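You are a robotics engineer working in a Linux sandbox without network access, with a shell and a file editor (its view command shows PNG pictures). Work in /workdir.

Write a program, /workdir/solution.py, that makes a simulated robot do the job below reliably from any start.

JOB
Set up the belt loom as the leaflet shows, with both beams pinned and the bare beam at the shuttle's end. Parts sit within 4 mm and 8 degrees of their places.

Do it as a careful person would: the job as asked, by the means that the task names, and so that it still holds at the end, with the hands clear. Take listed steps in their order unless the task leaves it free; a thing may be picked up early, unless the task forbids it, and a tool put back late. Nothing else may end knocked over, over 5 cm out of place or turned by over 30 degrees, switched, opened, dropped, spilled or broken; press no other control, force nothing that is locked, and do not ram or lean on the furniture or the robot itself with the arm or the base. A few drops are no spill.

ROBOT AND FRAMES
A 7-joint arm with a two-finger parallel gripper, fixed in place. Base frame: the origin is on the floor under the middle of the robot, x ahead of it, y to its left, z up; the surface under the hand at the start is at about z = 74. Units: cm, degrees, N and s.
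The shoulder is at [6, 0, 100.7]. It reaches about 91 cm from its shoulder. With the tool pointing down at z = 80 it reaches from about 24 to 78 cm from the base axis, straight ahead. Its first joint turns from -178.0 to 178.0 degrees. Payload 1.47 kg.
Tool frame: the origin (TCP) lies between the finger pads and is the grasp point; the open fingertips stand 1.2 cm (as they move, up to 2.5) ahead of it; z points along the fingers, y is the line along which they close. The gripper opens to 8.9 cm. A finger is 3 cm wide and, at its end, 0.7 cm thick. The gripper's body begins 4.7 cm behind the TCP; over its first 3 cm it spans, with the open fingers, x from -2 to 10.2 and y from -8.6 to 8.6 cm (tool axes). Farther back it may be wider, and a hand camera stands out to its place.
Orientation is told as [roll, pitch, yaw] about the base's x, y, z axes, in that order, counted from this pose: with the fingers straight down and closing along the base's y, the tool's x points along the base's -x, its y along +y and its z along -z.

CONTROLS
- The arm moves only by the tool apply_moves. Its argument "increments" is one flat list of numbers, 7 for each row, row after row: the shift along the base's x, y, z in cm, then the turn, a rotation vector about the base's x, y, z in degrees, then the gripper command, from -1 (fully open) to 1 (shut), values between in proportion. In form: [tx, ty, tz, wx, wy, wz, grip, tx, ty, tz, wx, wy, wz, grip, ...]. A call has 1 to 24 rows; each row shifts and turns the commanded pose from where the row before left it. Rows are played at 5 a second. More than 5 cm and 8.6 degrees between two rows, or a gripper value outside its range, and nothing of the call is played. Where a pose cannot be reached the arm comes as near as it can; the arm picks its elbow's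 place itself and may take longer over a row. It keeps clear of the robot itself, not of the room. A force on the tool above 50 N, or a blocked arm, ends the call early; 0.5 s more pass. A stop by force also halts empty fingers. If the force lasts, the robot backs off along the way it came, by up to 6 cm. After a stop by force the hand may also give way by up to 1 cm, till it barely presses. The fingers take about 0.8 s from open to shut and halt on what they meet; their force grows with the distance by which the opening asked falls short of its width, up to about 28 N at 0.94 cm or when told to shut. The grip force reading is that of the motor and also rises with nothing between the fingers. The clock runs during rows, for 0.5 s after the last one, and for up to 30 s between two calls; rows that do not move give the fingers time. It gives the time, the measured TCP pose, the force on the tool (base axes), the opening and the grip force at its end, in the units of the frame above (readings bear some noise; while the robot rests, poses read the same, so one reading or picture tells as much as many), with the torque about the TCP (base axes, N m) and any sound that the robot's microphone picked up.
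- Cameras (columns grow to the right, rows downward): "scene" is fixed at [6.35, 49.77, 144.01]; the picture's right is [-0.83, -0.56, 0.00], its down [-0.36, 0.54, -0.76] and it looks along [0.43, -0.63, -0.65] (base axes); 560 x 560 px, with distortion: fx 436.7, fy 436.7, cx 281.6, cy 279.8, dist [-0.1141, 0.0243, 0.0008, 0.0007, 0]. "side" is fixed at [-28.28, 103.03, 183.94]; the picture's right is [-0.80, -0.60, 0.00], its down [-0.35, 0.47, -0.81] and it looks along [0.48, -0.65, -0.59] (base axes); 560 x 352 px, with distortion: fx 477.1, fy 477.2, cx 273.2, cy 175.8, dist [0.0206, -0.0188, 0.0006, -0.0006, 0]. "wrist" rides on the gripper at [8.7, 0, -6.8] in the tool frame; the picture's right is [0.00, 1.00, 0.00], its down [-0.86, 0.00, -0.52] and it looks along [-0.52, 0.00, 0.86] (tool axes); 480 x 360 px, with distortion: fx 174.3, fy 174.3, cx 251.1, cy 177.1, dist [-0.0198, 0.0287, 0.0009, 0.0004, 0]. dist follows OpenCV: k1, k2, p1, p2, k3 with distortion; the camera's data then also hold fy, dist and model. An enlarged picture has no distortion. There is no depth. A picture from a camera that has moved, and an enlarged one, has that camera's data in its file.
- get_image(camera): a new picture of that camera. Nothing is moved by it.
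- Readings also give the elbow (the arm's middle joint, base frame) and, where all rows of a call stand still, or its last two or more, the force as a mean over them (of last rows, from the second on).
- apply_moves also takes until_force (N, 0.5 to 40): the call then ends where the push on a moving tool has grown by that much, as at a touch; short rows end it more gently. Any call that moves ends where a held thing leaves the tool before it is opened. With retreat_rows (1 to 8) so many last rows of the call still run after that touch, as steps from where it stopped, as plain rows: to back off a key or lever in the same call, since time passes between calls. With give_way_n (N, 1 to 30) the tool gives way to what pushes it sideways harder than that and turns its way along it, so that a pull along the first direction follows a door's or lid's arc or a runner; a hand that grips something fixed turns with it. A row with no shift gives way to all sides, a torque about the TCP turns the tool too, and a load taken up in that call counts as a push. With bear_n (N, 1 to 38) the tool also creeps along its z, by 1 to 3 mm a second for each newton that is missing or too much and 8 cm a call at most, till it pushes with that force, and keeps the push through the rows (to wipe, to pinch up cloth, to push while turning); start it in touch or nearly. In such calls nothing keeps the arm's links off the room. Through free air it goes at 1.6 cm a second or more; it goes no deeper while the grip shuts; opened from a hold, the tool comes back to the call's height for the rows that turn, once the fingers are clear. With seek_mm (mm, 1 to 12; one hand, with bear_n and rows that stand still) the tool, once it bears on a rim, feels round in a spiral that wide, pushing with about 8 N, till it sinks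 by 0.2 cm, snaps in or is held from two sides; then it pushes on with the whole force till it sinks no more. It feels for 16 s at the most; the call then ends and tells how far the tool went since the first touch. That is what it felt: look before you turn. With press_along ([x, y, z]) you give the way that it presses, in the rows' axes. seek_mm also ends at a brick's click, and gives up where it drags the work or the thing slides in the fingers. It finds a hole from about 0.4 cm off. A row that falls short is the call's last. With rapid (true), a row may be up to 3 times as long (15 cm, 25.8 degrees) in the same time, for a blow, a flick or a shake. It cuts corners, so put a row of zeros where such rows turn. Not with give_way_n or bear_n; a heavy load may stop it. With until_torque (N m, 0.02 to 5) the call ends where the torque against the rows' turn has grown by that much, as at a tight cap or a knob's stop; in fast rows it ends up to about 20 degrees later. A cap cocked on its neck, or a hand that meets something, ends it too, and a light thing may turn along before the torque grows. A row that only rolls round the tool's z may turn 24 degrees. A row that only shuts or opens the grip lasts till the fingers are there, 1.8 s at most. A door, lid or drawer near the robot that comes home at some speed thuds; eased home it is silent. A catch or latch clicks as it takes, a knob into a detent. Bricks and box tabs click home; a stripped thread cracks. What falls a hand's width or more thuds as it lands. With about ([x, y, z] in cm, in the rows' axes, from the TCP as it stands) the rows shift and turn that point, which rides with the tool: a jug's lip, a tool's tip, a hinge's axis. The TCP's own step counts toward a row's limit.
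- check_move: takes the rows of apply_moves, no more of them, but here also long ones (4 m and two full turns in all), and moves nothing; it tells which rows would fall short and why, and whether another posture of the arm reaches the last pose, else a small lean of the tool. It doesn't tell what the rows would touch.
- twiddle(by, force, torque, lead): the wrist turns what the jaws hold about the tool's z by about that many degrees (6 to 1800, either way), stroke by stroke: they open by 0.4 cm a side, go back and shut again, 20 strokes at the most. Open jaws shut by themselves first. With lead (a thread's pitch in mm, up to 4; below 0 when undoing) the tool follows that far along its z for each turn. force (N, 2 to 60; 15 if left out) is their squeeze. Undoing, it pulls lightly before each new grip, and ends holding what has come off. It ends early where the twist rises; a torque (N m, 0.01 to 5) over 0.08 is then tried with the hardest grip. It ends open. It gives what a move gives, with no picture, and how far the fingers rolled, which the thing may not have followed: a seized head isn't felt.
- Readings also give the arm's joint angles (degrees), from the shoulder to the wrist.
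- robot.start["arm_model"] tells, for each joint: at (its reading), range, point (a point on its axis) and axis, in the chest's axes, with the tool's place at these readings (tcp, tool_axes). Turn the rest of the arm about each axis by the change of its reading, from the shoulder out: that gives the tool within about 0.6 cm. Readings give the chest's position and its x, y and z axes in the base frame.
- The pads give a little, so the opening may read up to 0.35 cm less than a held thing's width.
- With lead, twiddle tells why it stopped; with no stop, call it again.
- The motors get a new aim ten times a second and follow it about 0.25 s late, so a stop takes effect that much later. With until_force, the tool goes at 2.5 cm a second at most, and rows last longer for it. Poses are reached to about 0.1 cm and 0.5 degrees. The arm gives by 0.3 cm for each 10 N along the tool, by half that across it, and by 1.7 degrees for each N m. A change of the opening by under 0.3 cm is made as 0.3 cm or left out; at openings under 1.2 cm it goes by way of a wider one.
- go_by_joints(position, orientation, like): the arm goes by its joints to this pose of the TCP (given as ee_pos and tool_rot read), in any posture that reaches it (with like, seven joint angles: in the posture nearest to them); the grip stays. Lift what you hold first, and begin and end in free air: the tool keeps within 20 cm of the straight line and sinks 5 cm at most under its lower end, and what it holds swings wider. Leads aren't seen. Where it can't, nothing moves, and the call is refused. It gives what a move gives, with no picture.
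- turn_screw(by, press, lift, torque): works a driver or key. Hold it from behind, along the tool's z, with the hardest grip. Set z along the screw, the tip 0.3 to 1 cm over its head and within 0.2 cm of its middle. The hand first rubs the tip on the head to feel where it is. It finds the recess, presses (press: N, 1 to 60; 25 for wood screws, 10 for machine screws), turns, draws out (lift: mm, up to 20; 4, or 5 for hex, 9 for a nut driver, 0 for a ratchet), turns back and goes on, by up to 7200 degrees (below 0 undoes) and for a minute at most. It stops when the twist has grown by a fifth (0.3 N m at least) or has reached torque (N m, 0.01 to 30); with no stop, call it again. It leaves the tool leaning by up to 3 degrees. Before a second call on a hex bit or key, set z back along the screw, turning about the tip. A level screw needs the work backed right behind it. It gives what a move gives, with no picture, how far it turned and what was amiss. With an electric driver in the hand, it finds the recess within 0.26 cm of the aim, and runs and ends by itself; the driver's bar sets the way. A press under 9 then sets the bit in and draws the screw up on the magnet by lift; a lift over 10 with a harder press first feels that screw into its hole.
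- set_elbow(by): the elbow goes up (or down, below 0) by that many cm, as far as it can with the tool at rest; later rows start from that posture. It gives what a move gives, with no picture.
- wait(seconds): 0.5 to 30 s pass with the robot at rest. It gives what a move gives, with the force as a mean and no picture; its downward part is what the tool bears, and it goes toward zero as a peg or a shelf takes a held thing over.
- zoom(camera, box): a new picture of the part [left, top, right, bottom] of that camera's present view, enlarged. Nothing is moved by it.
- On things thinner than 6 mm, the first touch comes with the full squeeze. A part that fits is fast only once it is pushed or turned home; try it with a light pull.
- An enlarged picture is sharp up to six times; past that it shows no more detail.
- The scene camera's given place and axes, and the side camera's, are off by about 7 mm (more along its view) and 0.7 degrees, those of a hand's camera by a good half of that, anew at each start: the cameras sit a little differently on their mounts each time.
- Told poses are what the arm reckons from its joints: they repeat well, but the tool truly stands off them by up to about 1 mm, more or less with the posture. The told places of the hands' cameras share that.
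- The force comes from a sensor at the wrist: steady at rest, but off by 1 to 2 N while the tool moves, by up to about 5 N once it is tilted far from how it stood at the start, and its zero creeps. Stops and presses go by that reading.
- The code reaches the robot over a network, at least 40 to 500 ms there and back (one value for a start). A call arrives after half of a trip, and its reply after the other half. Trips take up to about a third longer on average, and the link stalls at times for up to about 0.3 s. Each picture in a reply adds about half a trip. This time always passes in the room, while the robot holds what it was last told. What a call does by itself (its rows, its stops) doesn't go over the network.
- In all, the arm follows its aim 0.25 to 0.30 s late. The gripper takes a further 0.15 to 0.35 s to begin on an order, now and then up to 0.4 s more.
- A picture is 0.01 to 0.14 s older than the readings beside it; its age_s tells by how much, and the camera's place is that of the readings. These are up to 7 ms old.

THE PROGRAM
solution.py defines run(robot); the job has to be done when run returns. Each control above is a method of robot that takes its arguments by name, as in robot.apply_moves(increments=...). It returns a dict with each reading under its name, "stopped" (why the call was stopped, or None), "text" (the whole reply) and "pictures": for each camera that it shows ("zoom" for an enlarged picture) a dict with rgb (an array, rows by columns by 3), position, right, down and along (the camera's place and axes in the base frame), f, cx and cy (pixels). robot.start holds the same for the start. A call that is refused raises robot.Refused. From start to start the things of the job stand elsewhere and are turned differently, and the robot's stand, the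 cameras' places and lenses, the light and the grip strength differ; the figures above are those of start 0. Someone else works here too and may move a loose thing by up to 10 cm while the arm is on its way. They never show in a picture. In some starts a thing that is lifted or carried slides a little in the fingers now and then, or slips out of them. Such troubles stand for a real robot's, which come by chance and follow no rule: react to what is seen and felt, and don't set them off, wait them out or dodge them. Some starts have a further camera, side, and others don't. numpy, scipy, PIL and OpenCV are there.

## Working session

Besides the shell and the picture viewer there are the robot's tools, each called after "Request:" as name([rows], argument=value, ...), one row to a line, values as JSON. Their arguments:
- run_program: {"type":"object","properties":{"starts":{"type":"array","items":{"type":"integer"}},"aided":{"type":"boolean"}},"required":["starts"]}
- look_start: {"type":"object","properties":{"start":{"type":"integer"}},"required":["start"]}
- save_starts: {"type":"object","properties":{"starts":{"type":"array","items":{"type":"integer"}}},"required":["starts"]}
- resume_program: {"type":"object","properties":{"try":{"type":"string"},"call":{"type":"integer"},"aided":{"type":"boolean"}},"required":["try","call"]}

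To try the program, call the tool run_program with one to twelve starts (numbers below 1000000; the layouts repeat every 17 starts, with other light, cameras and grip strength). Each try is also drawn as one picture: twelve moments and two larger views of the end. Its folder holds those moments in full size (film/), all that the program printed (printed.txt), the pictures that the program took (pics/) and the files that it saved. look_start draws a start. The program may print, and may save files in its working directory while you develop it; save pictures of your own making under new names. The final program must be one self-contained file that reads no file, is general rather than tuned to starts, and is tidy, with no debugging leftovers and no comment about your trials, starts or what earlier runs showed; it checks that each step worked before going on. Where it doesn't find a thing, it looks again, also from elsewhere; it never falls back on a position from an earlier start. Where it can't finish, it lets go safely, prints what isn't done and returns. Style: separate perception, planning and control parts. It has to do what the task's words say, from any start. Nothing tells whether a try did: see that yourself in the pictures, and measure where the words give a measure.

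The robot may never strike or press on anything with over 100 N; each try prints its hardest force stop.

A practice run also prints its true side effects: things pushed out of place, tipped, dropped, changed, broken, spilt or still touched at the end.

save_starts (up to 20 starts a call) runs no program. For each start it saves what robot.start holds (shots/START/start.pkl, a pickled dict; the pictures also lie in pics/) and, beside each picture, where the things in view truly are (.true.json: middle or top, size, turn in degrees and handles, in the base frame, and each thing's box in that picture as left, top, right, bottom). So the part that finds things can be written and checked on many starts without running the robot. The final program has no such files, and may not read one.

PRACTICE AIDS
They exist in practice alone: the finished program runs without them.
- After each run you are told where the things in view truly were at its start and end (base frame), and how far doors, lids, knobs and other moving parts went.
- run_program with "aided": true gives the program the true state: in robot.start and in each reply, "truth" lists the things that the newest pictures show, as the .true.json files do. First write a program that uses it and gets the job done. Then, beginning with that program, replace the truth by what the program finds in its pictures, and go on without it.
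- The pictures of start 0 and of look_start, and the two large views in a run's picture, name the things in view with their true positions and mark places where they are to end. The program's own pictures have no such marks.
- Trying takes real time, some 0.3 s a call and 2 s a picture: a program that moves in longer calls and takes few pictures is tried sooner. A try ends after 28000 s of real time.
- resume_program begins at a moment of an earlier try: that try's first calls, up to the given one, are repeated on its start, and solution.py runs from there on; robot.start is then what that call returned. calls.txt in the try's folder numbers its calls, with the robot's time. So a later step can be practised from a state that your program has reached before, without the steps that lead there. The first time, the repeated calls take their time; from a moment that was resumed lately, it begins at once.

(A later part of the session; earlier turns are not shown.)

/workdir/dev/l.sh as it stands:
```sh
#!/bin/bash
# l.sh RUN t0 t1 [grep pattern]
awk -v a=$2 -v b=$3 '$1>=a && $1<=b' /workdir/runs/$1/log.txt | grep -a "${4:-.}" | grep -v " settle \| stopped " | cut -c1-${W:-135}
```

```bash
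cd /workdir && grep -n "====" runs/009_start37/log.txt | sed -n 2,3p | cut -c1-150; W=100 dev/l.sh 009_start37 105 200 "sight (\|lowered\|check" | head -30; grep calib runs/009_start37/log.txt; grep -n "show" runs/009_start37/log.txt | sed -n 9,20p | tr '\n' ' '
```

```text
144:103 ==== plan short post 0.00 [65.25 18.82 80.00|-179.8 -0.1 -75.0] [36.23 -4.27 81.04|179.9 -0.0 101.1] 2.00 2.00 True
256:224 ==== plan short post 0.00 [43.44 19.06 80.03|-179.7 0.5 -25.3] [34.36 5.15 81.02|-179.9 -0.0 -78.9] 2.00 2.00 True
130 sight (0.08 -0.01 4.93 0.37 -0.25 0.11) (0.00 0.00 0.00)
133 sight (-0.04 0.01 2.33 0.27 -0.17 0.30) (0.00 0.00 0.00)
144 lowered (0.06 0.03 1.34) (-0.50 -0.70 0.20)
145 sight (-0.05 0.08 2.29 0.21 -0.18 0.14) (0.00 0.00 0.00)
150 lowered (0.00 -0.06 1.25) (-0.40 -0.50 0.00)
151 sight (0.01 0.04 2.31 -0.13 -0.00 -0.11) (0.00 0.00 0.00)
160 lowered (0.04 0.01 1.29) (-0.10 -0.50 -0.20)
162 sight (-0.07 -0.01 2.30 -0.32 0.28 -0.02) (0.00 0.00 0.00)
172 lowered (-0.01 0.07 1.28) (-1.80 -1.00 4.40)
173 sight (0.04 -0.00 2.28 0.07 0.03 -0.03) (0.00 0.00 0.00)
184 lowered (0.09 -0.00 1.35) (0.50 -1.90 0.70)
185 sight (-0.06 -0.02 2.33 0.42 0.17 -0.04) (0.00 0.00 0.00)
196 lowered (0.04 0.00 1.39) (-0.70 -0.70 0.70)
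197 sight (0.00 0.03 2.28 -0.07 -0.10 -0.03) (0.00 0.00 0.00)
26 calibrate [-0.22 0.19 -0.24|-0.3 0.0 -0.0] [48.57 3.07 75.30|-0.0 0.0 11.0] 0.76
65 calibrate [-0.25 0.18 -0.21|-0.3 0.1 -0.0] [48.55 3.07 75.30|-0.0 0.0 11.0] 0.74
168:130 show 9 sight 174:133 show 10 sight 184:145 show 11 sight 194:151 show 12 sight 204:162 show 13 sight 214:173 show 14 sight 224:185 show 15 sight 234:197 show 16 sight 244:210 show 17 sight 254:224 show 18 inspect 263:233 show 19 inspect 269:234 show 20 inspect 
```

```bash
cd /workdir && ls && wc -l src/*.py && cat src/00_head.py src/10_kit.py
```

```text
build.py
dev
keep
mont.py
pics
runs
shots
solution.py
src
start0
  229 src/00_head.py
  191 src/10_kit.py
  680 src/20_perception.py
  322 src/30_planning.py
  362 src/40_control.py
 1784 total
"""Sets up the belt loom in the leaflet's order.

Units are centimetres, degrees and newtons; a pose is a 4 x 4 matrix. The file has five parts:
geometry, the kit (shapes and places), perception, planning and control.
"""
import itertools
from collections import Counter, namedtuple
from functools import cached_property, lru_cache

import cv2
import numpy as np
from scipy import ndimage
from scipy.linalg import block_diag
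from scipy.spatial.transform import Rotation


# ======================================================================================
# Geometry
# ======================================================================================

UP = np.array([0.0, 0.0, 1.0])


def frame(at=(0, 0, 0), turn=(0, 0, 0)):
    """The pose at a point, turned by a rotation vector."""
    pose = np.eye(4)
    pose[:3, :3] = cv2.Rodrigues(np.radians(np.array(turn, float)))[0]
    pose[:3, 3] = at
    return pose


def yawed(angle):
    return frame(turn=(0, 0, angle))


def raised(pose, height):
    return frame((0, 0, height)) @ pose


def nudged(pose, step):
    """The pose shifted by step[:3] and turned about its own origin by step[3:]."""
    moved = frame(turn=step[3:]) @ pose
    moved[:3, 3] = pose[:3, 3] + step[:3]
    return moved


def difference(pose, other):
    """The step that nudges other onto pose."""
    turn = Rotation.from_matrix(pose[:3, :3] @ other[:3, :3].T).as_rotvec(degrees=True)
    return np.r_[pose[:3, 3] - other[:3, 3], turn]


def apart(pose, other):
    """How far apart two poses are, with ten degrees counted as one centimetre."""
    return length(difference(pose, other) * (1, 1, 1, 0.1, 0.1, 0.1))


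def inverse(pose):
    back = np.eye(4)
    back[:3, :3] = pose[:3, :3].T
    back[:3, 3] = -pose[:3, 3] @ pose[:3, :3]
    return back


def carry(pose, points):
    return points @ pose[:3, :3].T + pose[:3, 3]


def length(vectors):
    return np.sqrt(np.einsum('...i,...i', vectors, vectors))


def unit(vectors):
    return vectors / np.maximum(length(vectors), 1e-12)[..., None]


def angle_between(a, b):
    return np.degrees(np.arccos(np.clip(unit(a) @ unit(b), -1, 1)))


def rectangle(half_x, half_y, cut=0.0):
    if cut:
        half = [[half_x - cut, -half_y], [half_x, cut - half_y],
                [half_x, half_y - cut], [half_x - cut, half_y]]
    else:
        half = [[half_x, -half_y], [half_x, half_y]]
    return np.vstack([half, np.negative(half)]).astype(float)


def circle(radius):
    angles = np.linspace(0, 2 * np.pi, 24, endpoint=False)
    return 1.003 * radius * np.c_[np.cos(angles), np.sin(angles)]


class Solid:
    """A convex solid lofted through outlines, given as (height, outline) from bottom to top.

    Without a material it stands for the chamfered mouth of a hole, which only shows its rims.
    """

    def __init__(self, material, outlines, pose=np.eye(4)):
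        self.material = material
        rings = np.array([carry(pose, np.c_[ring, np.full(len(ring), z)]) for z, ring in outlines])
        self.rings = rings
        self.corners = rings.reshape(-1, 3)
        following = np.roll(rings, -1, axis=1)
        sides = unit(np.cross(following[:-1] - rings[:-1], rings[1:] - rings[:-1]))
        cap = np.broadcast_to(pose[:3, 2], (1,) + rings.shape[1:])
        if material is None:
            faces = np.concatenate([-sides, cap])
            edges = [[rings], [following], [faces], [faces]]
        else:
            faces = np.concatenate([-cap, sides, cap])
            edges = [[rings, rings[:-1]], [following, rings[1:]],
                     [faces[:-1], sides], [faces[1:], np.roll(sides, 1, axis=1)]]
        self.edges = [np.concatenate(column).reshape(-1, 3) for column in edges]
        self.normals = np.vstack([sides.reshape(-1, 3), -pose[:3, 2], pose[:3, 2]])
        anchors = np.vstack([rings[:-1].reshape(-1, 3), rings[0, 0], rings[-1, 0]])
        self.offsets = np.sum(self.normals * anchors, axis=1)
        self.centre = self.corners.mean(axis=0)
        self.radius = length(self.corners - self.centre).max()

    def hides(self, points, eye, skin=0.03):
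        """Which of the points lie in the solid or behind it, as seen from the eye."""
        hidden = length(np.cross(unit(points - eye), self.centre - eye)) < self.radius
        if hidden.any():
            start = points[hidden] @ self.normals.T - self.offsets + skin
            end = self.normals @ eye - self.offsets + skin
            with np.errstate(all='ignore'):
                crossing = start / (start - end)
            enters = np.where(start > 0, np.where(end > 0, 2, crossing), 0).max(axis=1)
            leaves = np.where((start <= 0) & (end > 0), crossing, 1).min(axis=1)
            hidden[hidden] = enters < leaves
        return hidden

    def gap(self, points):
        """How far outside the solid each point lies at the least."""
        return (points @ self.normals.T - self.offsets).max(axis=1)

    def skin(self, spacing):
        """Points spread over the surface."""
        def divided(start, end):
            count = int(np.ceil(length(end - start).max() / spacing))
            return np.linspace(start, end, count + 1)

        ends = [np.broadcast_to(ring.mean(axis=0), ring.shape) for ring in self.rings[[0, -1]]]
        rings = [ends[0], *self.rings, ends[1]]
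        points = np.vstack([divided(ring, np.roll(ring, -1, axis=0)).reshape(-1, 3)
                            for lower, upper in zip(rings, rings[1:])
                            for ring in divided(lower, upper)])
        points = np.vstack([self.corners, points])
        cells = np.round(points / spacing).astype(int)
        return points[np.unique(cells, axis=0, return_index=True)[1]]


def box(material, x, y, z, pose=np.eye(4)):
    """A box between the given limits."""
    outline = rectangle(abs(x[1] - x[0]) / 2, abs(y[1] - y[0]) / 2) + [np.mean(x), np.mean(y)]
    return Solid(material, [(min(z), outline), (max(z), outline)], pose)


def slab(material, half_x, half_y, half_z, cut=0.0, chamfer=0.1, at=(0, 0, 0)):
    """A block with a chamfered top and, if wanted, cut corners."""
    full = rectangle(half_x, half_y, cut)
    top = rectangle(half_x - chamfer, half_y - chamfer, cut and cut - 0.586 * chamfer)
    return Solid(material, [(-half_z, full), (half_z - chamfer, full), (half_z, top)], frame(at))


def roller(material, radius, start, end, chamfer=0.0, height=0.0):
    """A cylinder along y."""
    start, end = sorted((start, end))
    rings = [(start + chamfer, circle(radius)), (end - chamfer, circle(radius))]
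    if chamfer:
        rings = [(start, circle(radius - chamfer)), *rings, (end, circle(radius - chamfer))]
    return Solid(material, rings, frame((0, 0, height), (-90, 0, 0)))


def mouth(throat, rim, at, depth=0.12):
    return Solid(None, [(-depth, throat), (0, rim)], frame(at))


class Shape:
    """A union of convex solids, with points sampled along their edges."""

    def __init__(self, solids, spacing=0.15):
        self.solids = [solid for solid in solids if solid.material is not None]
        self.corners = np.vstack([solid.corners for solid in self.solids])
        self.radius = length(self.corners).max()
        self.materials = {solid.material for solid in self.solids}
        start, end, left, right = map(np.vstack, zip(*(solid.edges for solid in solids)))
        counts = np.maximum(1, np.round(length(end - start) / spacing).astype(int))
        edge = np.repeat(np.arange(len(start)), counts)
        share = np.concatenate([(np.arange(count) + 0.5) / count for count in counts])
        self.points = start[edge] + share[:, None] * (end - start)[edge]
        self.spans = ((end - start) / counts[:, None])[edge]
        self.faces = left[edge], right[edge]
        self.on_rim = np.all(left == right, axis=1)[edge]
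        self.crease = np.sqrt(np.clip(1 - np.sum(left * right, axis=1), 0, 1))[edge]
        self.crease[self.on_rim] = 1
        self.made_of = np.repeat([solid.material or 0 for solid in solids],
                                 [len(solid.edges[0]) for solid in solids])[edge]

    @cached_property
    def skin(self):
        """Points spread over the surface, and the material at each."""
        skins = [solid.skin(0.4) for solid in self.solids]
        materials = [solid.material for solid in self.solids]
        return np.vstack(skins), np.repeat(materials, [len(skin) for skin in skins])

    def hides(self, points, eye):
        hidden = np.zeros(len(points), bool)
        for solid in self.solids:
            hidden[~hidden] = solid.hides(points[~hidden], eye)
        return hidden

    def gap(self, points):
        return np.min([solid.gap(points) for solid in self.solids], axis=0)

    def edges_seen_from(self, eye):
        """The edge points that show from the eye, and how plainly each should show (0 to 1)."""
        towards = unit(eye - self.points)
        left, right = (np.sum(towards * normals, axis=1) > 0 for normals in self.faces)
        plainness = np.where(left != right, 1.0, left * self.crease * (self.crease > 0.25))
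        seen = np.flatnonzero(plainness)
        lifted = self.points[seen] + 0.6 * self.on_rim[seen, None] * towards[seen]
        seen = seen[~self.hides(lifted, eye)]
        return seen, plainness[seen]



# ======================================================================================
# The kit: what the things look like, how they rest, how they are held and where they go
# ======================================================================================

TABLE_TOP = 74.0
FINGERTIP = 2.5
UPRIGHT = (0, 0, 0)
PAINT, OAK, WALNUT, GREY, WHITE, RED, GREEN, BRASS, ANY = (1 << bit for bit in range(9))


def post_shape(height):
    top, prong = height / 2, rectangle(0.29, 1.1)
    outlines = [(top - 2.2, prong), (top - 0.3, prong), (top, rectangle(0.15, 1.1) + [0.055, 0])]
    return Shape([box(OAK, (-1.24, 1.24), (-1.1, 1.1), (1.6 - top, top - 2.2)),
                  box(OAK, (-0.8, 0.8), (-0.8, 0.8), (-top, 1.6 - top)),
                  *(Solid(OAK, outlines, yawed(side) @ frame((0.95, 0, 0))) for side in (0, 180))])


def beam_shape(drum):
    solids = list(drum)
    for side in (-1, 1):
        solids += [roller(OAK, 0.6, side * 3.4, side * 6.2),
                   slab(OAK, 1.2, 1.4, 1.2, at=(0, side * 7.6, 0)),
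                   mouth(circle(0.45), circle(0.6), (0, side * 7.8, 1.2), 0.15)]
    return Shape(solids)


def warp_drum():
    return [roller(RED, 1.12, -0.9, 0.9),
            *(roller(material, 1.12, side * start, side * end) for side in (-1, 1)
              for material, start, end in ((ANY, 0.9, 2.15), (RED, 2.15, 3.4)))]


def rod_shape():
    return Shape([*(roller(OAK, 0.72, side * 6.2, side * 7.3, 0.15) for side in (-1, 1)),
                  *(roller(OAK, 0.4, side * 3.2, side * 6.2) for side in (-1, 1)),
                  roller(ANY, 0.72, -3.2, 3.2)])


def pin_shape():
    shaft = [(-4.3, circle(0.2)), (-3.9, circle(0.4)), (2.5, circle(0.4))]
    head = [(2.5, circle(0.8)), (3.9, circle(0.8)), (4.3, circle(0.6))]
    return Shape([Solid(BRASS, head), Solid(BRASS, shaft)])


def shuttle_shape():
    return Shape([roller(GREEN, 0.8, -2.8, 2.8, height=0.37),
                  slab(OAK, 1.4, 5.0, 0.9, 0.6, 0.2, (0, 0, -0.26))])


def sockets(xs, ys):
    return [mouth(rectangle(0.835, 0.835), rectangle(0.952, 0.952), (x, y, 1.3))
            for x in xs for y in ys]


def base_shape():
    return Shape([slab(WALNUT, 16.5, 9.5, 1.3, 0.5),
                  *sockets((-13.5, -2.5, 13.5), (-4.8, 4.8)),
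                  *(mouth(circle(0.49), circle(0.612), (x, -7.8, 1.3)) for x in (-13.5, 13.5)),
                  mouth(rectangle(1.49, 5.09, 0.65), rectangle(1.615, 5.22, 0.73), (5.5, 0, 1.3))])


def leaflet_shape():
    return Shape([box(WHITE, (-21, 21), (-14.85, 14.85), (-0.03, 0.03), frame(turn=(60, 0, 0)))], 0.5)


class Kind:
    """A sort of thing.

    rests: the turns by which it may lie on a flat top.
    lookalikes: the turns of its own after which it looks nearly the same.
    symmetry: the smallest turn about its own z after which it looks just the same.
    """

    def __init__(self, name, shape, count=1, rests=(UPRIGHT,), lookalikes=(), symmetry=180):
        self.name, self.shape, self.count = name, shape, count
        self.palette = sum(shape.materials - {ANY})
        self.rests = [frame(turn=turn) for turn in rests]
        self.lookalikes = np.array([frame(turn=turn) for turn in (UPRIGHT, *lookalikes)])
        self.twins = np.array([yawed(angle) for angle in range(0, 360, symmetry)])

    def resting(self, turn, surface=TABLE_TOP):
        """The height of its middle where it lies on a surface, turned like that."""
        return surface - (self.shape.corners @ turn[2, :3]).min()

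    def twin_nearest(self, pose, other):
        """Of the poses that look like this one, the one that is turned most like the other."""
        twins = pose @ self.twins
        return twins[np.argmax(np.sum(twins[:, :3, :3] * other[:3, :3], axis=(1, 2)))]

    def mismatch(self, pose, other):
        """The distance and the angle between two poses of it."""
        step = difference(self.twin_nearest(pose, other), other)
        return length(step[:3]), length(step[3:])


def post_kind(name, height, count):
    return Kind(name, post_shape(height), count, [UPRIGHT, (90, 0, 0), (0, 90, 0)],
                [(0, 0, 90), (180, 0, 0), 180 * unit(np.array([1, 1, 0]))])


def beam_kind(name, drum):
    return Kind(name, beam_shape(drum), 1, [UPRIGHT, (0, 90, 0)], [(0, 90, 0), (0, -90, 0)])


BASE = Kind('loom base', base_shape(), symmetry=360)
LEAFLET = Kind('leaflet', leaflet_shape(), symmetry=360)
POST_RACK = Kind('post rack', Shape([slab(GREY, 8.5, 5.5, 1.3, 0.2), *sockets((-6, 0, 6), (-3, 3))]))
PIN_RACK = Kind('pin rack', Shape([slab(GREY, 4.25, 8.5, 1.8, 0.2)]))
RED_BEAM = beam_kind('red warp beam', warp_drum())
BARE_BEAM = beam_kind('bare beam', [roller(OAK, 1.04, -3.4, 3.4, 0.15)])
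SHUTTLE = Kind('shuttle', shuttle_shape(), 1, [UPRIGHT, (0, 90, 0)])
ROD = Kind('heddle rod', rod_shape())
TALL_POST = post_kind('tall post', 11.6, 2)
SHORT_POST = post_kind('short post', 7.6, 4)
PIN = Kind('pin', pin_shape(), 2, [(86.5, 0, 0)], symmetry=3)
POSTS = (TALL_POST, SHORT_POST)
BEAMS = (RED_BEAM, BARE_BEAM)
STANDS = (BASE, POST_RACK, PIN_RACK)
PARTS = (*BEAMS, SHUTTLE, ROD, *POSTS, PIN)
KINDS = (BASE, LEAFLET, POST_RACK, PIN_RACK, *PARTS)

# A place that a stand has for a part, in the stand's frame.
Berth = namedtuple('Berth', 'stand kind pose')
LOOM = [Berth(BASE, SHUTTLE, frame((5.5, 0, 1.86))),
        *(Berth(BASE, SHORT_POST, frame((x, y, 3.5))) for x in (-13.5, 13.5) for y in (-4.8, 4.8)),
        *(Berth(BASE, TALL_POST, frame((-2.5, y, 5.5))) for y in (-4.8, 4.8)),
        Berth(BASE, RED_BEAM, frame((-13.5, 0, 5.7))),
        Berth(BASE, BARE_BEAM, frame((13.5, 0, 5.7))),
        *(Berth(BASE, PIN, frame((x, -7.8, 4.4))) for x in (-13.5, 13.5)),
        Berth(BASE, ROD, frame((-2.5, 0, 9.5)))]
RACKED = [*(Berth(POST_RACK, kind, frame((x, y, z), (0, 0, yaw)))
            for kind, z in ((SHORT_POST, 3.5), (TALL_POST, 5.5))
            for x in (-6, 0, 6) for y in (-3, 3) for yaw in (0, 90)),
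          *(Berth(PIN_RACK, PIN, frame((x, y, 3.1))) for x in (-2.5, 2.5) for y in (-3, 3)),
          *(Berth(PIN_RACK, ROD, frame((x, 0, 2.15))) for x in (-1.5, 1.5))]

# How a part is held and put in, with the best choices first.
#   holds: where the pads may meet it (y and z in its own frame).
#   depths: how far the fingertips may reach past that point.
#   widths: its widths, each with the turns of the hand about the part's z that span it.
#   tilts, rolls: how the hand may lean about and across the closing line.
#   entry: how far above its seat it first meets the loom.
Handling = namedtuple('Handling', 'holds depths widths tilts rolls entry')
SLIGHT_TILTS = (0, 8, 16, 24, 32)
ALL_TILTS = (0, 10, 20, 30, 45, 60, 75, 90)
ACROSS = (90, 270)


def along(*places):
    return [(y, 0) for y in places]


def post_handling(top):
    return Handling([(0, top - 2.8), (0, top - 1.9), (0, top - 1.1)], (1.3, 0.6, -0.2),
                    {2.48: ACROSS, 2.2: (0, 180)}, ALL_TILTS, (0,), 1.5)


def beam_handling(width):
    return Handling(along(0, 1.8, -1.8), (0.85, 0.3), {width: ACROSS}, SLIGHT_TILTS, (0, 12, 45), 2.8)


HANDLING = {
    SHUTTLE: Handling(along(0, 1.5, -1.5, 3, -3), (0.45, 0.1), {2.8: ACROSS}, SLIGHT_TILTS, (0,), 0.6),
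    SHORT_POST: post_handling(3.8),
    TALL_POST: post_handling(5.8),
    RED_BEAM: beam_handling(2.24),
    BARE_BEAM: beam_handling(2.08),
    PIN: Handling([(0, 3.4)], (0.8, 0.2, -0.6), {1.6: range(0, 360, 15)}, ALL_TILTS, (0,), 6.8),
    ROD: Handling(along(0, 1.5, -1.5), (0.55, 0.3, 0.05), {1.44: ACROSS}, SLIGHT_TILTS, (0,), 2.5)}


@lru_cache(maxsize=None)
def fingers(opening):
    """The two fingers with their knuckles, in the tool's frame."""
    def section(side, thickness):
        return rectangle(1.55, thickness / 2) + [0, side * (opening + thickness) / 2]

    knuckle = 5.4 - 0.14 * opening
    pieces = ([(1.0, 0.7), (FINGERTIP, 0.7)], [(-1.5, 1.4), (1.0, 1.4)],
              [(-9.0, knuckle), (-3.8, knuckle), (-1.5, 1.4)])
    return Kind('fingers', Shape([Solid(ANY, [(z, section(side, thickness)) for z, thickness in piece])
                                  for side in (-1, 1) for piece in pieces], 5.0))


PALM = np.vstack([solid.skin(1.0) for solid in (
    Solid(ANY, [(-30, rectangle(4.5, 5.5, 2)), (-7.5, rectangle(4.5, 5.5, 2)), (-4.3, rectangle(2.5, 5.5, 1))]),
    box(ANY, (-6.3, -3.4), (-2.2, 2.2), (-13, -7.5)),
    box(ANY, (3, 11.5), (-2.6, 2.6), (-11, -4.3)))])
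```

```bash
cd /workdir && sed -n 1,420p src/20_perception.py
```

```text
# ======================================================================================
# Perception
# ======================================================================================

# Limits of warmth (red over blue), tint (magenta over green) and brightness, all as natural
# logarithms and counted from the table's paint as the same camera sees it.
COLOURS = {PAINT: ((-0.3, -0.2, -0.7), (0.3, 0.2, 0.5)),
           OAK: ((0.75, -0.05, -2.2), (1.7, 0.46, 1.0)),
           WALNUT: ((0.74, 0.47, -2.2), (1.4, 0.85, 0.5)),
           GREY: ((0.45, 0.33, -1.8), (0.76, 0.58, 0.25)),
           WHITE: ((0.3, 0.25, -0.4), (0.72, 0.55, 2.0)),
           RED: ((1.0, 1.05, -3.0), (3.0, 3.0, 0.5)),
           GREEN: ((-0.3, -1.3, -2.0), (0.6, -0.25, 0.3)),
           BRASS: ((0.8, -1.2, -1.8), (2.8, 0.2, 2.0))}


class Body:
    """A thing of a known kind at an estimated pose."""

    def __init__(self, kind, pose):
        self.kind, self.shape, self.pose = kind, kind.shape, pose
        self.support = 0.0

    @property
    def centre(self):
        return self.pose[:3, 3]

    @property
    def corners(self):
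        return carry(self.pose, self.shape.corners)

    def hides(self, points, eye):
        hidden = length(np.cross(unit(points - eye), self.centre - eye)) < self.shape.radius
        if hidden.any():
            back = inverse(self.pose)
            hidden[hidden] = self.shape.hides(carry(back, points[hidden]), carry(back, eye))
        return hidden

    def gap(self, points):
        return self.shape.gap(carry(inverse(self.pose), points))

    def underlies(self, points):
        return self.gap(points * (1 - UP) + self.centre * UP) < 0

    def near(self, other, margin=0.0):
        return length(self.centre - other.centre) < self.shape.radius + other.shape.radius + margin

    def clashes(self, others, share=0.1):
        """Whether more than a share of it would be inside one of the others."""
        points = carry(self.pose, probes(self.shape)[0])
        return any(self.near(other) and np.mean(other.gap(points) < 0) > share for other in others)


def shades(rgb):
    """Warmth, tint and brightness at each pixel."""
    red, green, blue = cv2.split(np.log(cv2.GaussianBlur(np.float32(rgb), (0, 0), 1) + 4))
    return np.dstack([red - blue, red + blue - 2 * green, green])


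def told_pose(picture):
    pose = frame(picture['position'])
    axes = np.column_stack([picture[name] for name in ('right', 'down', 'along')])
    pose[:3, :3] = Rotation.from_matrix(axes).as_matrix()
    return pose


class Camera:
    """The hand camera's lens, its colour cast, and (as pose) how it sits off its told place."""

    def __init__(self, picture, tool):
        self.mount = inverse(tool) @ told_pose(picture)
        self.size = np.array(picture['rgb'].shape[1::-1])
        self.lens = np.array([[picture['f'], 0, picture['cx']],
                              [0, picture.get('fy', picture['f']), picture['cy']], [0, 0, 1]])
        self.distortion = np.array(picture.get('dist', np.zeros(5)), float)
        self.pose = np.eye(4)
        self.paint = np.zeros(3)

    def box_round(self, points, tool):
        """The part of the picture that shows the points, with the tool at the given pose."""
        local = carry(inverse(tool @ self.mount @ self.pose), points)
        local[:, 2] = np.maximum(local[:, 2], 0.5 * length(local[:, :2]))
        pixels = cv2.projectPoints(local, np.zeros(3), np.zeros(3), self.lens, self.distortion)[0][:, 0]
        low, high = np.clip([pixels.min(axis=0), pixels.max(axis=0)], 0, self.size)
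        half = self.size / 2 * np.clip(((high - low + 16) / self.size).max(), 1 / 5, 1)
        middle = np.clip((low + high) / 2, half, self.size - half)
        return [round(value) for value in (*(middle - half), *(middle + half))]

    def balance(self, views):
        """Take the table's blue-green paint as the reference for all colours."""
        pixels = np.vstack([shades(view.rgb)[::4, ::4].reshape(-1, 3) for view in views])
        warmth, tint, brightness = pixels.T
        painted = (warmth + tint < -0.4) & (abs(warmth - tint) < 0.5) & (brightness > 3.6)
        if painted.any():
            self.paint = np.median(pixels[painted], axis=0)


class View:
    """A picture without distortion, with the told pose of its camera and what rode in front of it."""

    def __init__(self, camera, picture, screens=()):
        self.camera, self.rgb, self.screens = camera, picture['rgb'], list(screens)
        self.focal, self.middle = picture['f'], np.array([picture['cx'], picture['cy']])
        self.size = np.array(self.rgb.shape[1::-1])
        self.pose = told_pose(picture)
        self.blurs = {}

    @property
    def true_pose(self):
        return self.pose @ self.camera.pose

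    @cached_property
    def materials(self):
        """At each pixel one bit for each material that it could show."""
        relative = shades(self.rgb) - np.float32(self.camera.paint)
        bits = np.full(self.rgb.shape[:2], ANY, np.uint16)
        for material, limits in COLOURS.items():
            mask = cv2.inRange(relative, *limits)
            bits[(mask if material == PAINT else cv2.dilate(mask, None)) > 0] |= material
        return bits

    def materials_at(self, points):
        """The materials that show in line with each point; none where it is out of the picture."""
        return self.sample(self.materials, points)

    def sample(self, image, points):
        pixels = self.project(points)[0] + 0.5
        inside = np.all((pixels > 0) & (pixels < self.size), axis=1)
        columns, rows = pixels[inside].astype(int).T
        values = np.zeros(len(points), image.dtype)
        values[inside] = image[rows, columns]
        return values

    def silhouette(self, bodies):
        mask = np.zeros(self.rgb.shape[:2], np.uint8)
        for body in bodies:
            for solid in body.shape.solids:
                pixels = np.clip(self.project(carry(body.pose, solid.corners))[0], -3e4, 3e4)
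                cv2.fillConvexPoly(mask, cv2.convexHull(np.int32(pixels)), 1)
        return mask

    def ignore(self, body):
        """Leave out the part of the picture that shows a carried body."""
        self.screens.append(body)
        self.materials[cv2.dilate(self.silhouette([body]), np.ones((15, 15))) > 0] = 0

    def blurred(self, scale):
        """The picture smoothed, with its shadows brightened."""
        if scale not in self.blurs:
            self.blurs[scale] = cv2.GaussianBlur(22 * np.sqrt(np.float32(self.rgb) + 12), (0, 0), 0.7 * scale)
        return self.blurs[scale]

    def edge_maps(self, blur):
        """For each of eight directions across, how near each pixel is to an edge."""
        slopes = [cv2.Sobel(self.blurred(2), cv2.CV_32F, *order) / 4 for order in ((1, 0), (0, 1))]
        grid = np.float32(np.dstack(np.meshgrid(*map(np.arange, self.size))))
        whole = np.hypot(*map(length, slopes))
        maps = []
        for angle in np.arange(8) * np.pi / 8:
            across = np.float32([np.cos(angle), np.sin(angle)])
            contrast = length(across[0] * slopes[0] + across[1] * slopes[1])
            beside = np.maximum(*(cv2.remap(contrast, grid + step, None, cv2.INTER_LINEAR) for step in (across, -across)))
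            ridges = (contrast > beside) * (contrast > 0.93 * whole) * np.clip((contrast - 1) / 6, 0, 1)
            widened = cv2.dilate(np.float32(ridges), np.ones((2 * blur + 1,) * 2))
            maps.append(cv2.GaussianBlur(widened, (0, 0), blur))
        return np.array(maps)

    def project(self, points):
        """The pixels of the points, and their depths."""
        local = carry(inverse(self.true_pose), points)
        depths = np.maximum(local[:, 2], 1e-3)
        return self.focal * local[:, :2] / depths[:, None] + self.middle, depths

    def showing(self, points, screens, limit):
        """The indices of the points that are in the picture and behind none of the screens.

        They are thinned out to about the limit; the second result says by what factor.
        """
        pixels, _ = self.project(points)
        shown = np.flatnonzero(np.all((pixels > 3) & (pixels < self.size - 4), axis=1))
        stride = 1 + len(shown) // limit
        shown = shown[::stride]
        for screen in (*self.screens, *screens):
            shown = shown[~screen.hides(points[shown], self.true_pose[:3, 3])]
        return shown, stride


def leverage(pull, points, pivot):
    """How a small shift and turn about the pivot moves the points along the pulls."""
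    return np.hstack([pull, np.radians(np.cross(points - pivot, pull))])


class Trace:
    """A body's edges laid over a view, with the contrast found on a line across each."""

    STEPS = 20
    CLOSE = 22

    def __init__(self, body, view, screens, reach):
        self.view = view
        shape, camera = body.shape, view.true_pose
        seen, plainness = shape.edges_seen_from(carry(inverse(body.pose), camera[:3, 3]))
        points = carry(body.pose, shape.points[seen])
        shown, stride = view.showing(points, [other for other in screens if other is not body], 700)
        self.count = len(shown)
        if not self.count:
            return
        self.points = points = points[shown]
        self.pixels, depths = view.project(points)
        along = view.project(points + shape.spans[seen[shown]] @ body.pose[:3, :3].T)[0] - self.pixels
        self.weights = plainness[shown] * length(along) * stride * depths / np.median(depths)
        self.across = unit(along)[:, ::-1] * [1, -1]
        outward = np.sum(self.across * (self.pixels - view.middle), axis=1)
        self.pull = np.c_[view.focal * self.across, -outward] / depths[:, None] @ camera[:3, :3].T
        self.gain = view.focal / np.median(depths)
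        self.reach = max(2.0, reach * self.gain)
        self.scale = int(np.ceil(2 * self.reach / self.STEPS))
        breadth = np.clip(length(along), 3 * self.scale, 8 + 3 * self.scale)
        palette = ANY if self.gain > self.CLOSE and reach < 0.2 else body.kind.palette
        self.contrast = self.measure(unit(along) * breadth[:, None], shape.made_of[seen[shown]] | palette)

    def measure(self, breadth, palette):
        """The change of colour at each step across, where one of the palette's colours is near."""
        offsets = np.arange(-self.STEPS - 2, self.STEPS + 3) * self.scale / 2
        lines = self.pixels[:, None] + offsets[:, None] * self.across[:, None]
        colours = np.mean([cv2.remap(self.view.blurred(self.scale), np.float32(lines + share * breadth[:, None]),
                                     None, cv2.INTER_LINEAR, borderMode=cv2.BORDER_REPLICATE)
                           for share in np.linspace(-0.5, 0.5, 5 if self.gain > self.CLOSE else 3)], axis=0)
        own = cv2.remap(self.view.materials, np.float32(lines), None, cv2.INTER_NEAREST) & np.uint16(palette[:, None])
        near = cv2.dilate(own, np.ones((1, 17), np.uint8))[:, 2:-2] > 0
        return near * length(colours[:, 4:] - colours[:, :-4]) / 2

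    def precision(self):
        """The weight of each point in a fit: two centimetres of edge count as one measurement."""
        return self.weights / (2 * self.gain) / ((0.015 * self.gain) ** 2 + (self.reach / 6) ** 2)

    def merit(self, shifts):
        """How much edge lies under the points for each column of shifts (pixels)."""
        strength = np.pad(self.contrast / (self.contrast + 8), ((0, 0), (1, 1)))
        steps = np.clip(2 * shifts / self.scale + self.STEPS + 1.5, 0, 2 * self.STEPS + 2)
        return self.weights @ np.take_along_axis(strength, steps.astype(int), axis=1)

    def nearest_edges(self):
        """How far across from each point the likeliest edge lies (pixels), and how clear it is."""
        before, here, after = self.contrast[:, :-2], self.contrast[:, 1:-1], self.contrast[:, 2:]
        offsets = np.arange(1 - self.STEPS, self.STEPS) * self.scale / 2
        peaks = (here > before) & (here >= after) & (here > 2) & (abs(offsets) < 1.5 * self.reach)
        best = np.argmax(peaks * np.sqrt(here) * np.exp(-2 * (offsets / self.reach) ** 2), axis=1)
        found, before, here, after = (values[np.arange(self.count), best]
                                      for values in (peaks, before, here, after))
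        fraction = (before - after) / np.minimum(before - 2 * here + after, -1e-6) / 2
        return found * (offsets[best] + fraction * self.scale / 2), found * np.minimum(here / 8, 1)


class Fit:
    """Fits poses to the edges in some views.

    spreads tells, for a body and if wanted for the camera, how far off its pose may be:
    three shifts and three turns, or a matrix whose columns are the ways in which it may be off.
    screens are the bodies that may hide something. riders are bodies that go along with the body.
    """

    def __init__(self, views, spreads, screens=(), riders=()):
        self.views, self.screens, self.riders = views, screens, riders
        self.free = list(spreads)
        self.priors = [thing.pose for thing in self.free]
        self.spread = block_diag(*(np.diag(s) if np.ndim(s) == 1 else s for s in spreads.values()))
        self.stiffness = np.linalg.inv(self.spread @ self.spread.T)

    def traces(self, reach):
        traces = (Trace(body, view, self.screens, reach)
                  for view in self.views for body in (self.free[0], *self.riders))
        return [trace for trace in traces if trace.count]

    def slopes(self, trace):
        """How a nudge of each pose moves the trace's points across their edges (pixels)."""
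        on_body = leverage(trace.pull, trace.points, self.free[0].centre)
        on_view = -leverage(trace.pull, trace.points, trace.view.true_pose[:3, 3])
        on_camera = on_view @ np.kron(np.eye(2), trace.view.pose[:3, :3])
        return np.hstack([on_body, on_camera][:len(self.free)])

    def move(self, step):
        back = inverse(self.free[0].pose)
        for thing, part in zip(self.free, step.reshape(-1, 6)):
            thing.pose = nudged(thing.pose, part)
        for rider in self.riders:
            rider.pose = self.free[0].pose @ back @ rider.pose

    def search(self, reach):
        """Try many poses within the spreads and move to the one that lies on the most edge."""
        traces = [(trace, np.float32(self.slopes(trace) @ self.spread)) for trace in self.traces(reach)]
        random = np.random.default_rng(0)
        best = np.zeros((len(self.spread), 1))
        for width, count in ((1.0, 400), (0.3, 150)):
            tries = np.float32(np.hstack([best, best + width * random.normal(size=(len(best), count))]))
            merit = sum(trace.merit(slopes @ tries) for trace, slopes in traces)
            best = tries[:, [np.argmax(merit * np.exp(-0.01 * np.sum(tries ** 2, axis=0)))]]
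        self.move(self.spread @ best)
        return self

    def refine(self, *reaches):
        """Draw the outlines onto the nearest edges, looking as far as each reach (cm) in turn."""
        for reach in reaches:
            traces = self.traces(reach)
            if not traces:
                break
            slopes = np.vstack([self.slopes(trace) for trace in traces])
            offsets, clearness = np.hstack([trace.nearest_edges() for trace in traces])
            tolerance = np.concatenate([np.full(trace.count, trace.reach / 2) for trace in traces])
            weights = clearness * np.concatenate([trace.precision() for trace in traces])
            drift = np.concatenate([difference(thing.pose, prior)
                                    for thing, prior in zip(self.free, self.priors)])
            step = np.zeros(len(drift))
            for _ in range(5):
                trust = weights / (1 + ((slopes @ step - offsets) / tolerance) ** 2) ** 2
                step = np.linalg.solve(slopes.T @ (trust[:, None] * slopes) + self.stiffness,
                                       slopes.T @ (trust * offsets) - self.stiffness @ drift)
            self.move(step)
        return self


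def scan(shape, view, turns, shifts, count=6):
    """Of all the given poses under all the given shifts, the few that lie on the most edge."""
    maps, found = view.edge_maps(2), []
    for pose in turns:
        seen, plainness = shape.edges_seen_from(carry(inverse(pose), view.true_pose[:3, 3]))
        shown, _ = view.showing(carry(pose, shape.points[seen]), [], 150)
        if len(shown) < 10:
            continue
        points, spans = shape.points[seen[shown]], shape.spans[seen[shown]]
        pixels, depths = view.project(carry(pose, points))
        along = view.project(carry(pose, points + spans))[0] - pixels
        directions = np.round(np.arctan2(along[:, 0], -along[:, 1]) * 8 / np.pi).astype(int) % 8
        weights = plainness[shown] * length(along) * depths ** 2
        pixels = view.project((carry(pose, points) + shifts[:, None]).reshape(-1, 3))[0]
        columns, rows = np.clip(pixels + 0.5, 0, view.size - 1).astype(int).T.reshape(2, len(shifts), -1)
        scores = maps[directions, rows, columns] @ weights / weights.sum()
        for _ in range(2):
            found.append((scores.max(), frame(shifts[scores.argmax()]) @ pose))
            scores[length(shifts - shifts[scores.argmax()]) < 0.4] = 0
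    return [pose for _, pose in sorted(found, key=lambda entry: -entry[0])[:count]]


def edge_support(body, views, screens):
    """The share of the body's edges that the views show where they should be."""
    found, expected = 0.0, 20.0
    for view in views:
        trace = Trace(body, view, screens, 0.04)
        if trace.count:
            offsets, clearness = trace.nearest_edges()
            found += trace.weights @ (np.sqrt(clearness) * np.exp(-2 * (offsets / trace.reach) ** 2))
            expected += trace.weights.sum()
    return found / expected


def colour_support(body, views, screens):
    """The share of the body's surface that shows in the right colour, for its worst material."""
    points, materials = body.shape.skin
    points = carry(body.pose, points)
    found, expected = np.zeros((2, len(points)))
    for view in views:
        shown, _ = view.showing(points, {body, *screens}, 500)
        found[shown] += view.materials_at(points[shown]) & materials[shown] > 0
        expected[shown] += 1
    return min(found[materials == material].sum() / (expected[materials == material].sum() + 1)
               for material in body.shape.materials)


def support(body, views, screens):
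    return edge_support(body, views, screens) * np.sqrt(colour_support(body, views, screens))


@lru_cache(maxsize=None)
def probes(shape):
    """Points just inside and just outside of a shape's edges."""
    depth = 0.35 if shape.radius < 9.5 else 1.2
    chosen = np.random.default_rng(0).permutation(np.flatnonzero(~shape.on_rim))
    points, outward = shape.points[chosen], unit(sum(shape.faces)[chosen])
    inner, outer = points - depth * outward, points + (depth + 0.6) * outward
    plain = [solid for solid in shape.solids if solid.material != ANY]
    usable = (shape.gap(outer) > 0.5) & (np.min([solid.gap(points) for solid in plain], axis=0) < 0.01)
    return inner[usable][:160], outer[usable][:160]


class Volume:
    """The space over the table through which no view sees the table's paint."""

    CELL = 0.5
    CORNER = np.array([0.0, -90.0, TABLE_TOP - 0.25])
    CELLS = (240, 360, 72)
    STRIDES = np.array([CELLS[1] * CELLS[2], CELLS[2], 1])

    def __init__(self, views):
        ground = self.CORNER + self.CELL * np.argwhere(np.ones((*self.CELLS[:2], 1))) + 0.25 * UP
        painted = sum(view.materials_at(ground) & PAINT > 0 for view in views) >= 2
        patches, _ = ndimage.label(ndimage.binary_opening(painted.reshape(self.CELLS[:2]), iterations=2))
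        large = (patches > 0) & (np.bincount(patches.ravel())[patches] > 1000)
        outline = cv2.convexHull(cv2.findNonZero(np.uint8(large)))
        top = cv2.erode(cv2.fillConvexPoly(np.uint8(large), outline, 1), None, iterations=2)
        self.table = ground[top.ravel() > 0]
        self.paint = ground[cv2.erode(np.uint8(painted).reshape(top.shape) & top, None).ravel() > 0]
        overhang = np.roll(top, round(15 / self.CELL), axis=0)
        footprint, layers = ground[(top | overhang).ravel() > 0], []
        for level in range(54):
            points = footprint + (level + 0.5) * self.CELL * UP
            for view in views:
                points = points[view.materials_at(points) & PAINT == 0]
            layers.append(points)
        self.points = np.vstack(layers)
        self.seen = np.column_stack([view.materials_at(self.points) for view in views])

    def explain(self, body):
        """Take away what the body accounts for."""
        left = length(self.points - body.centre) > body.shape.radius + 1
        left[~left] = body.gap(self.points[~left]) > 0.1
        self.points, self.seen = self.points[left], self.seen[left]

    def shares(self, materials):
        """For each point, the share of the views that see one of the materials there."""
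```

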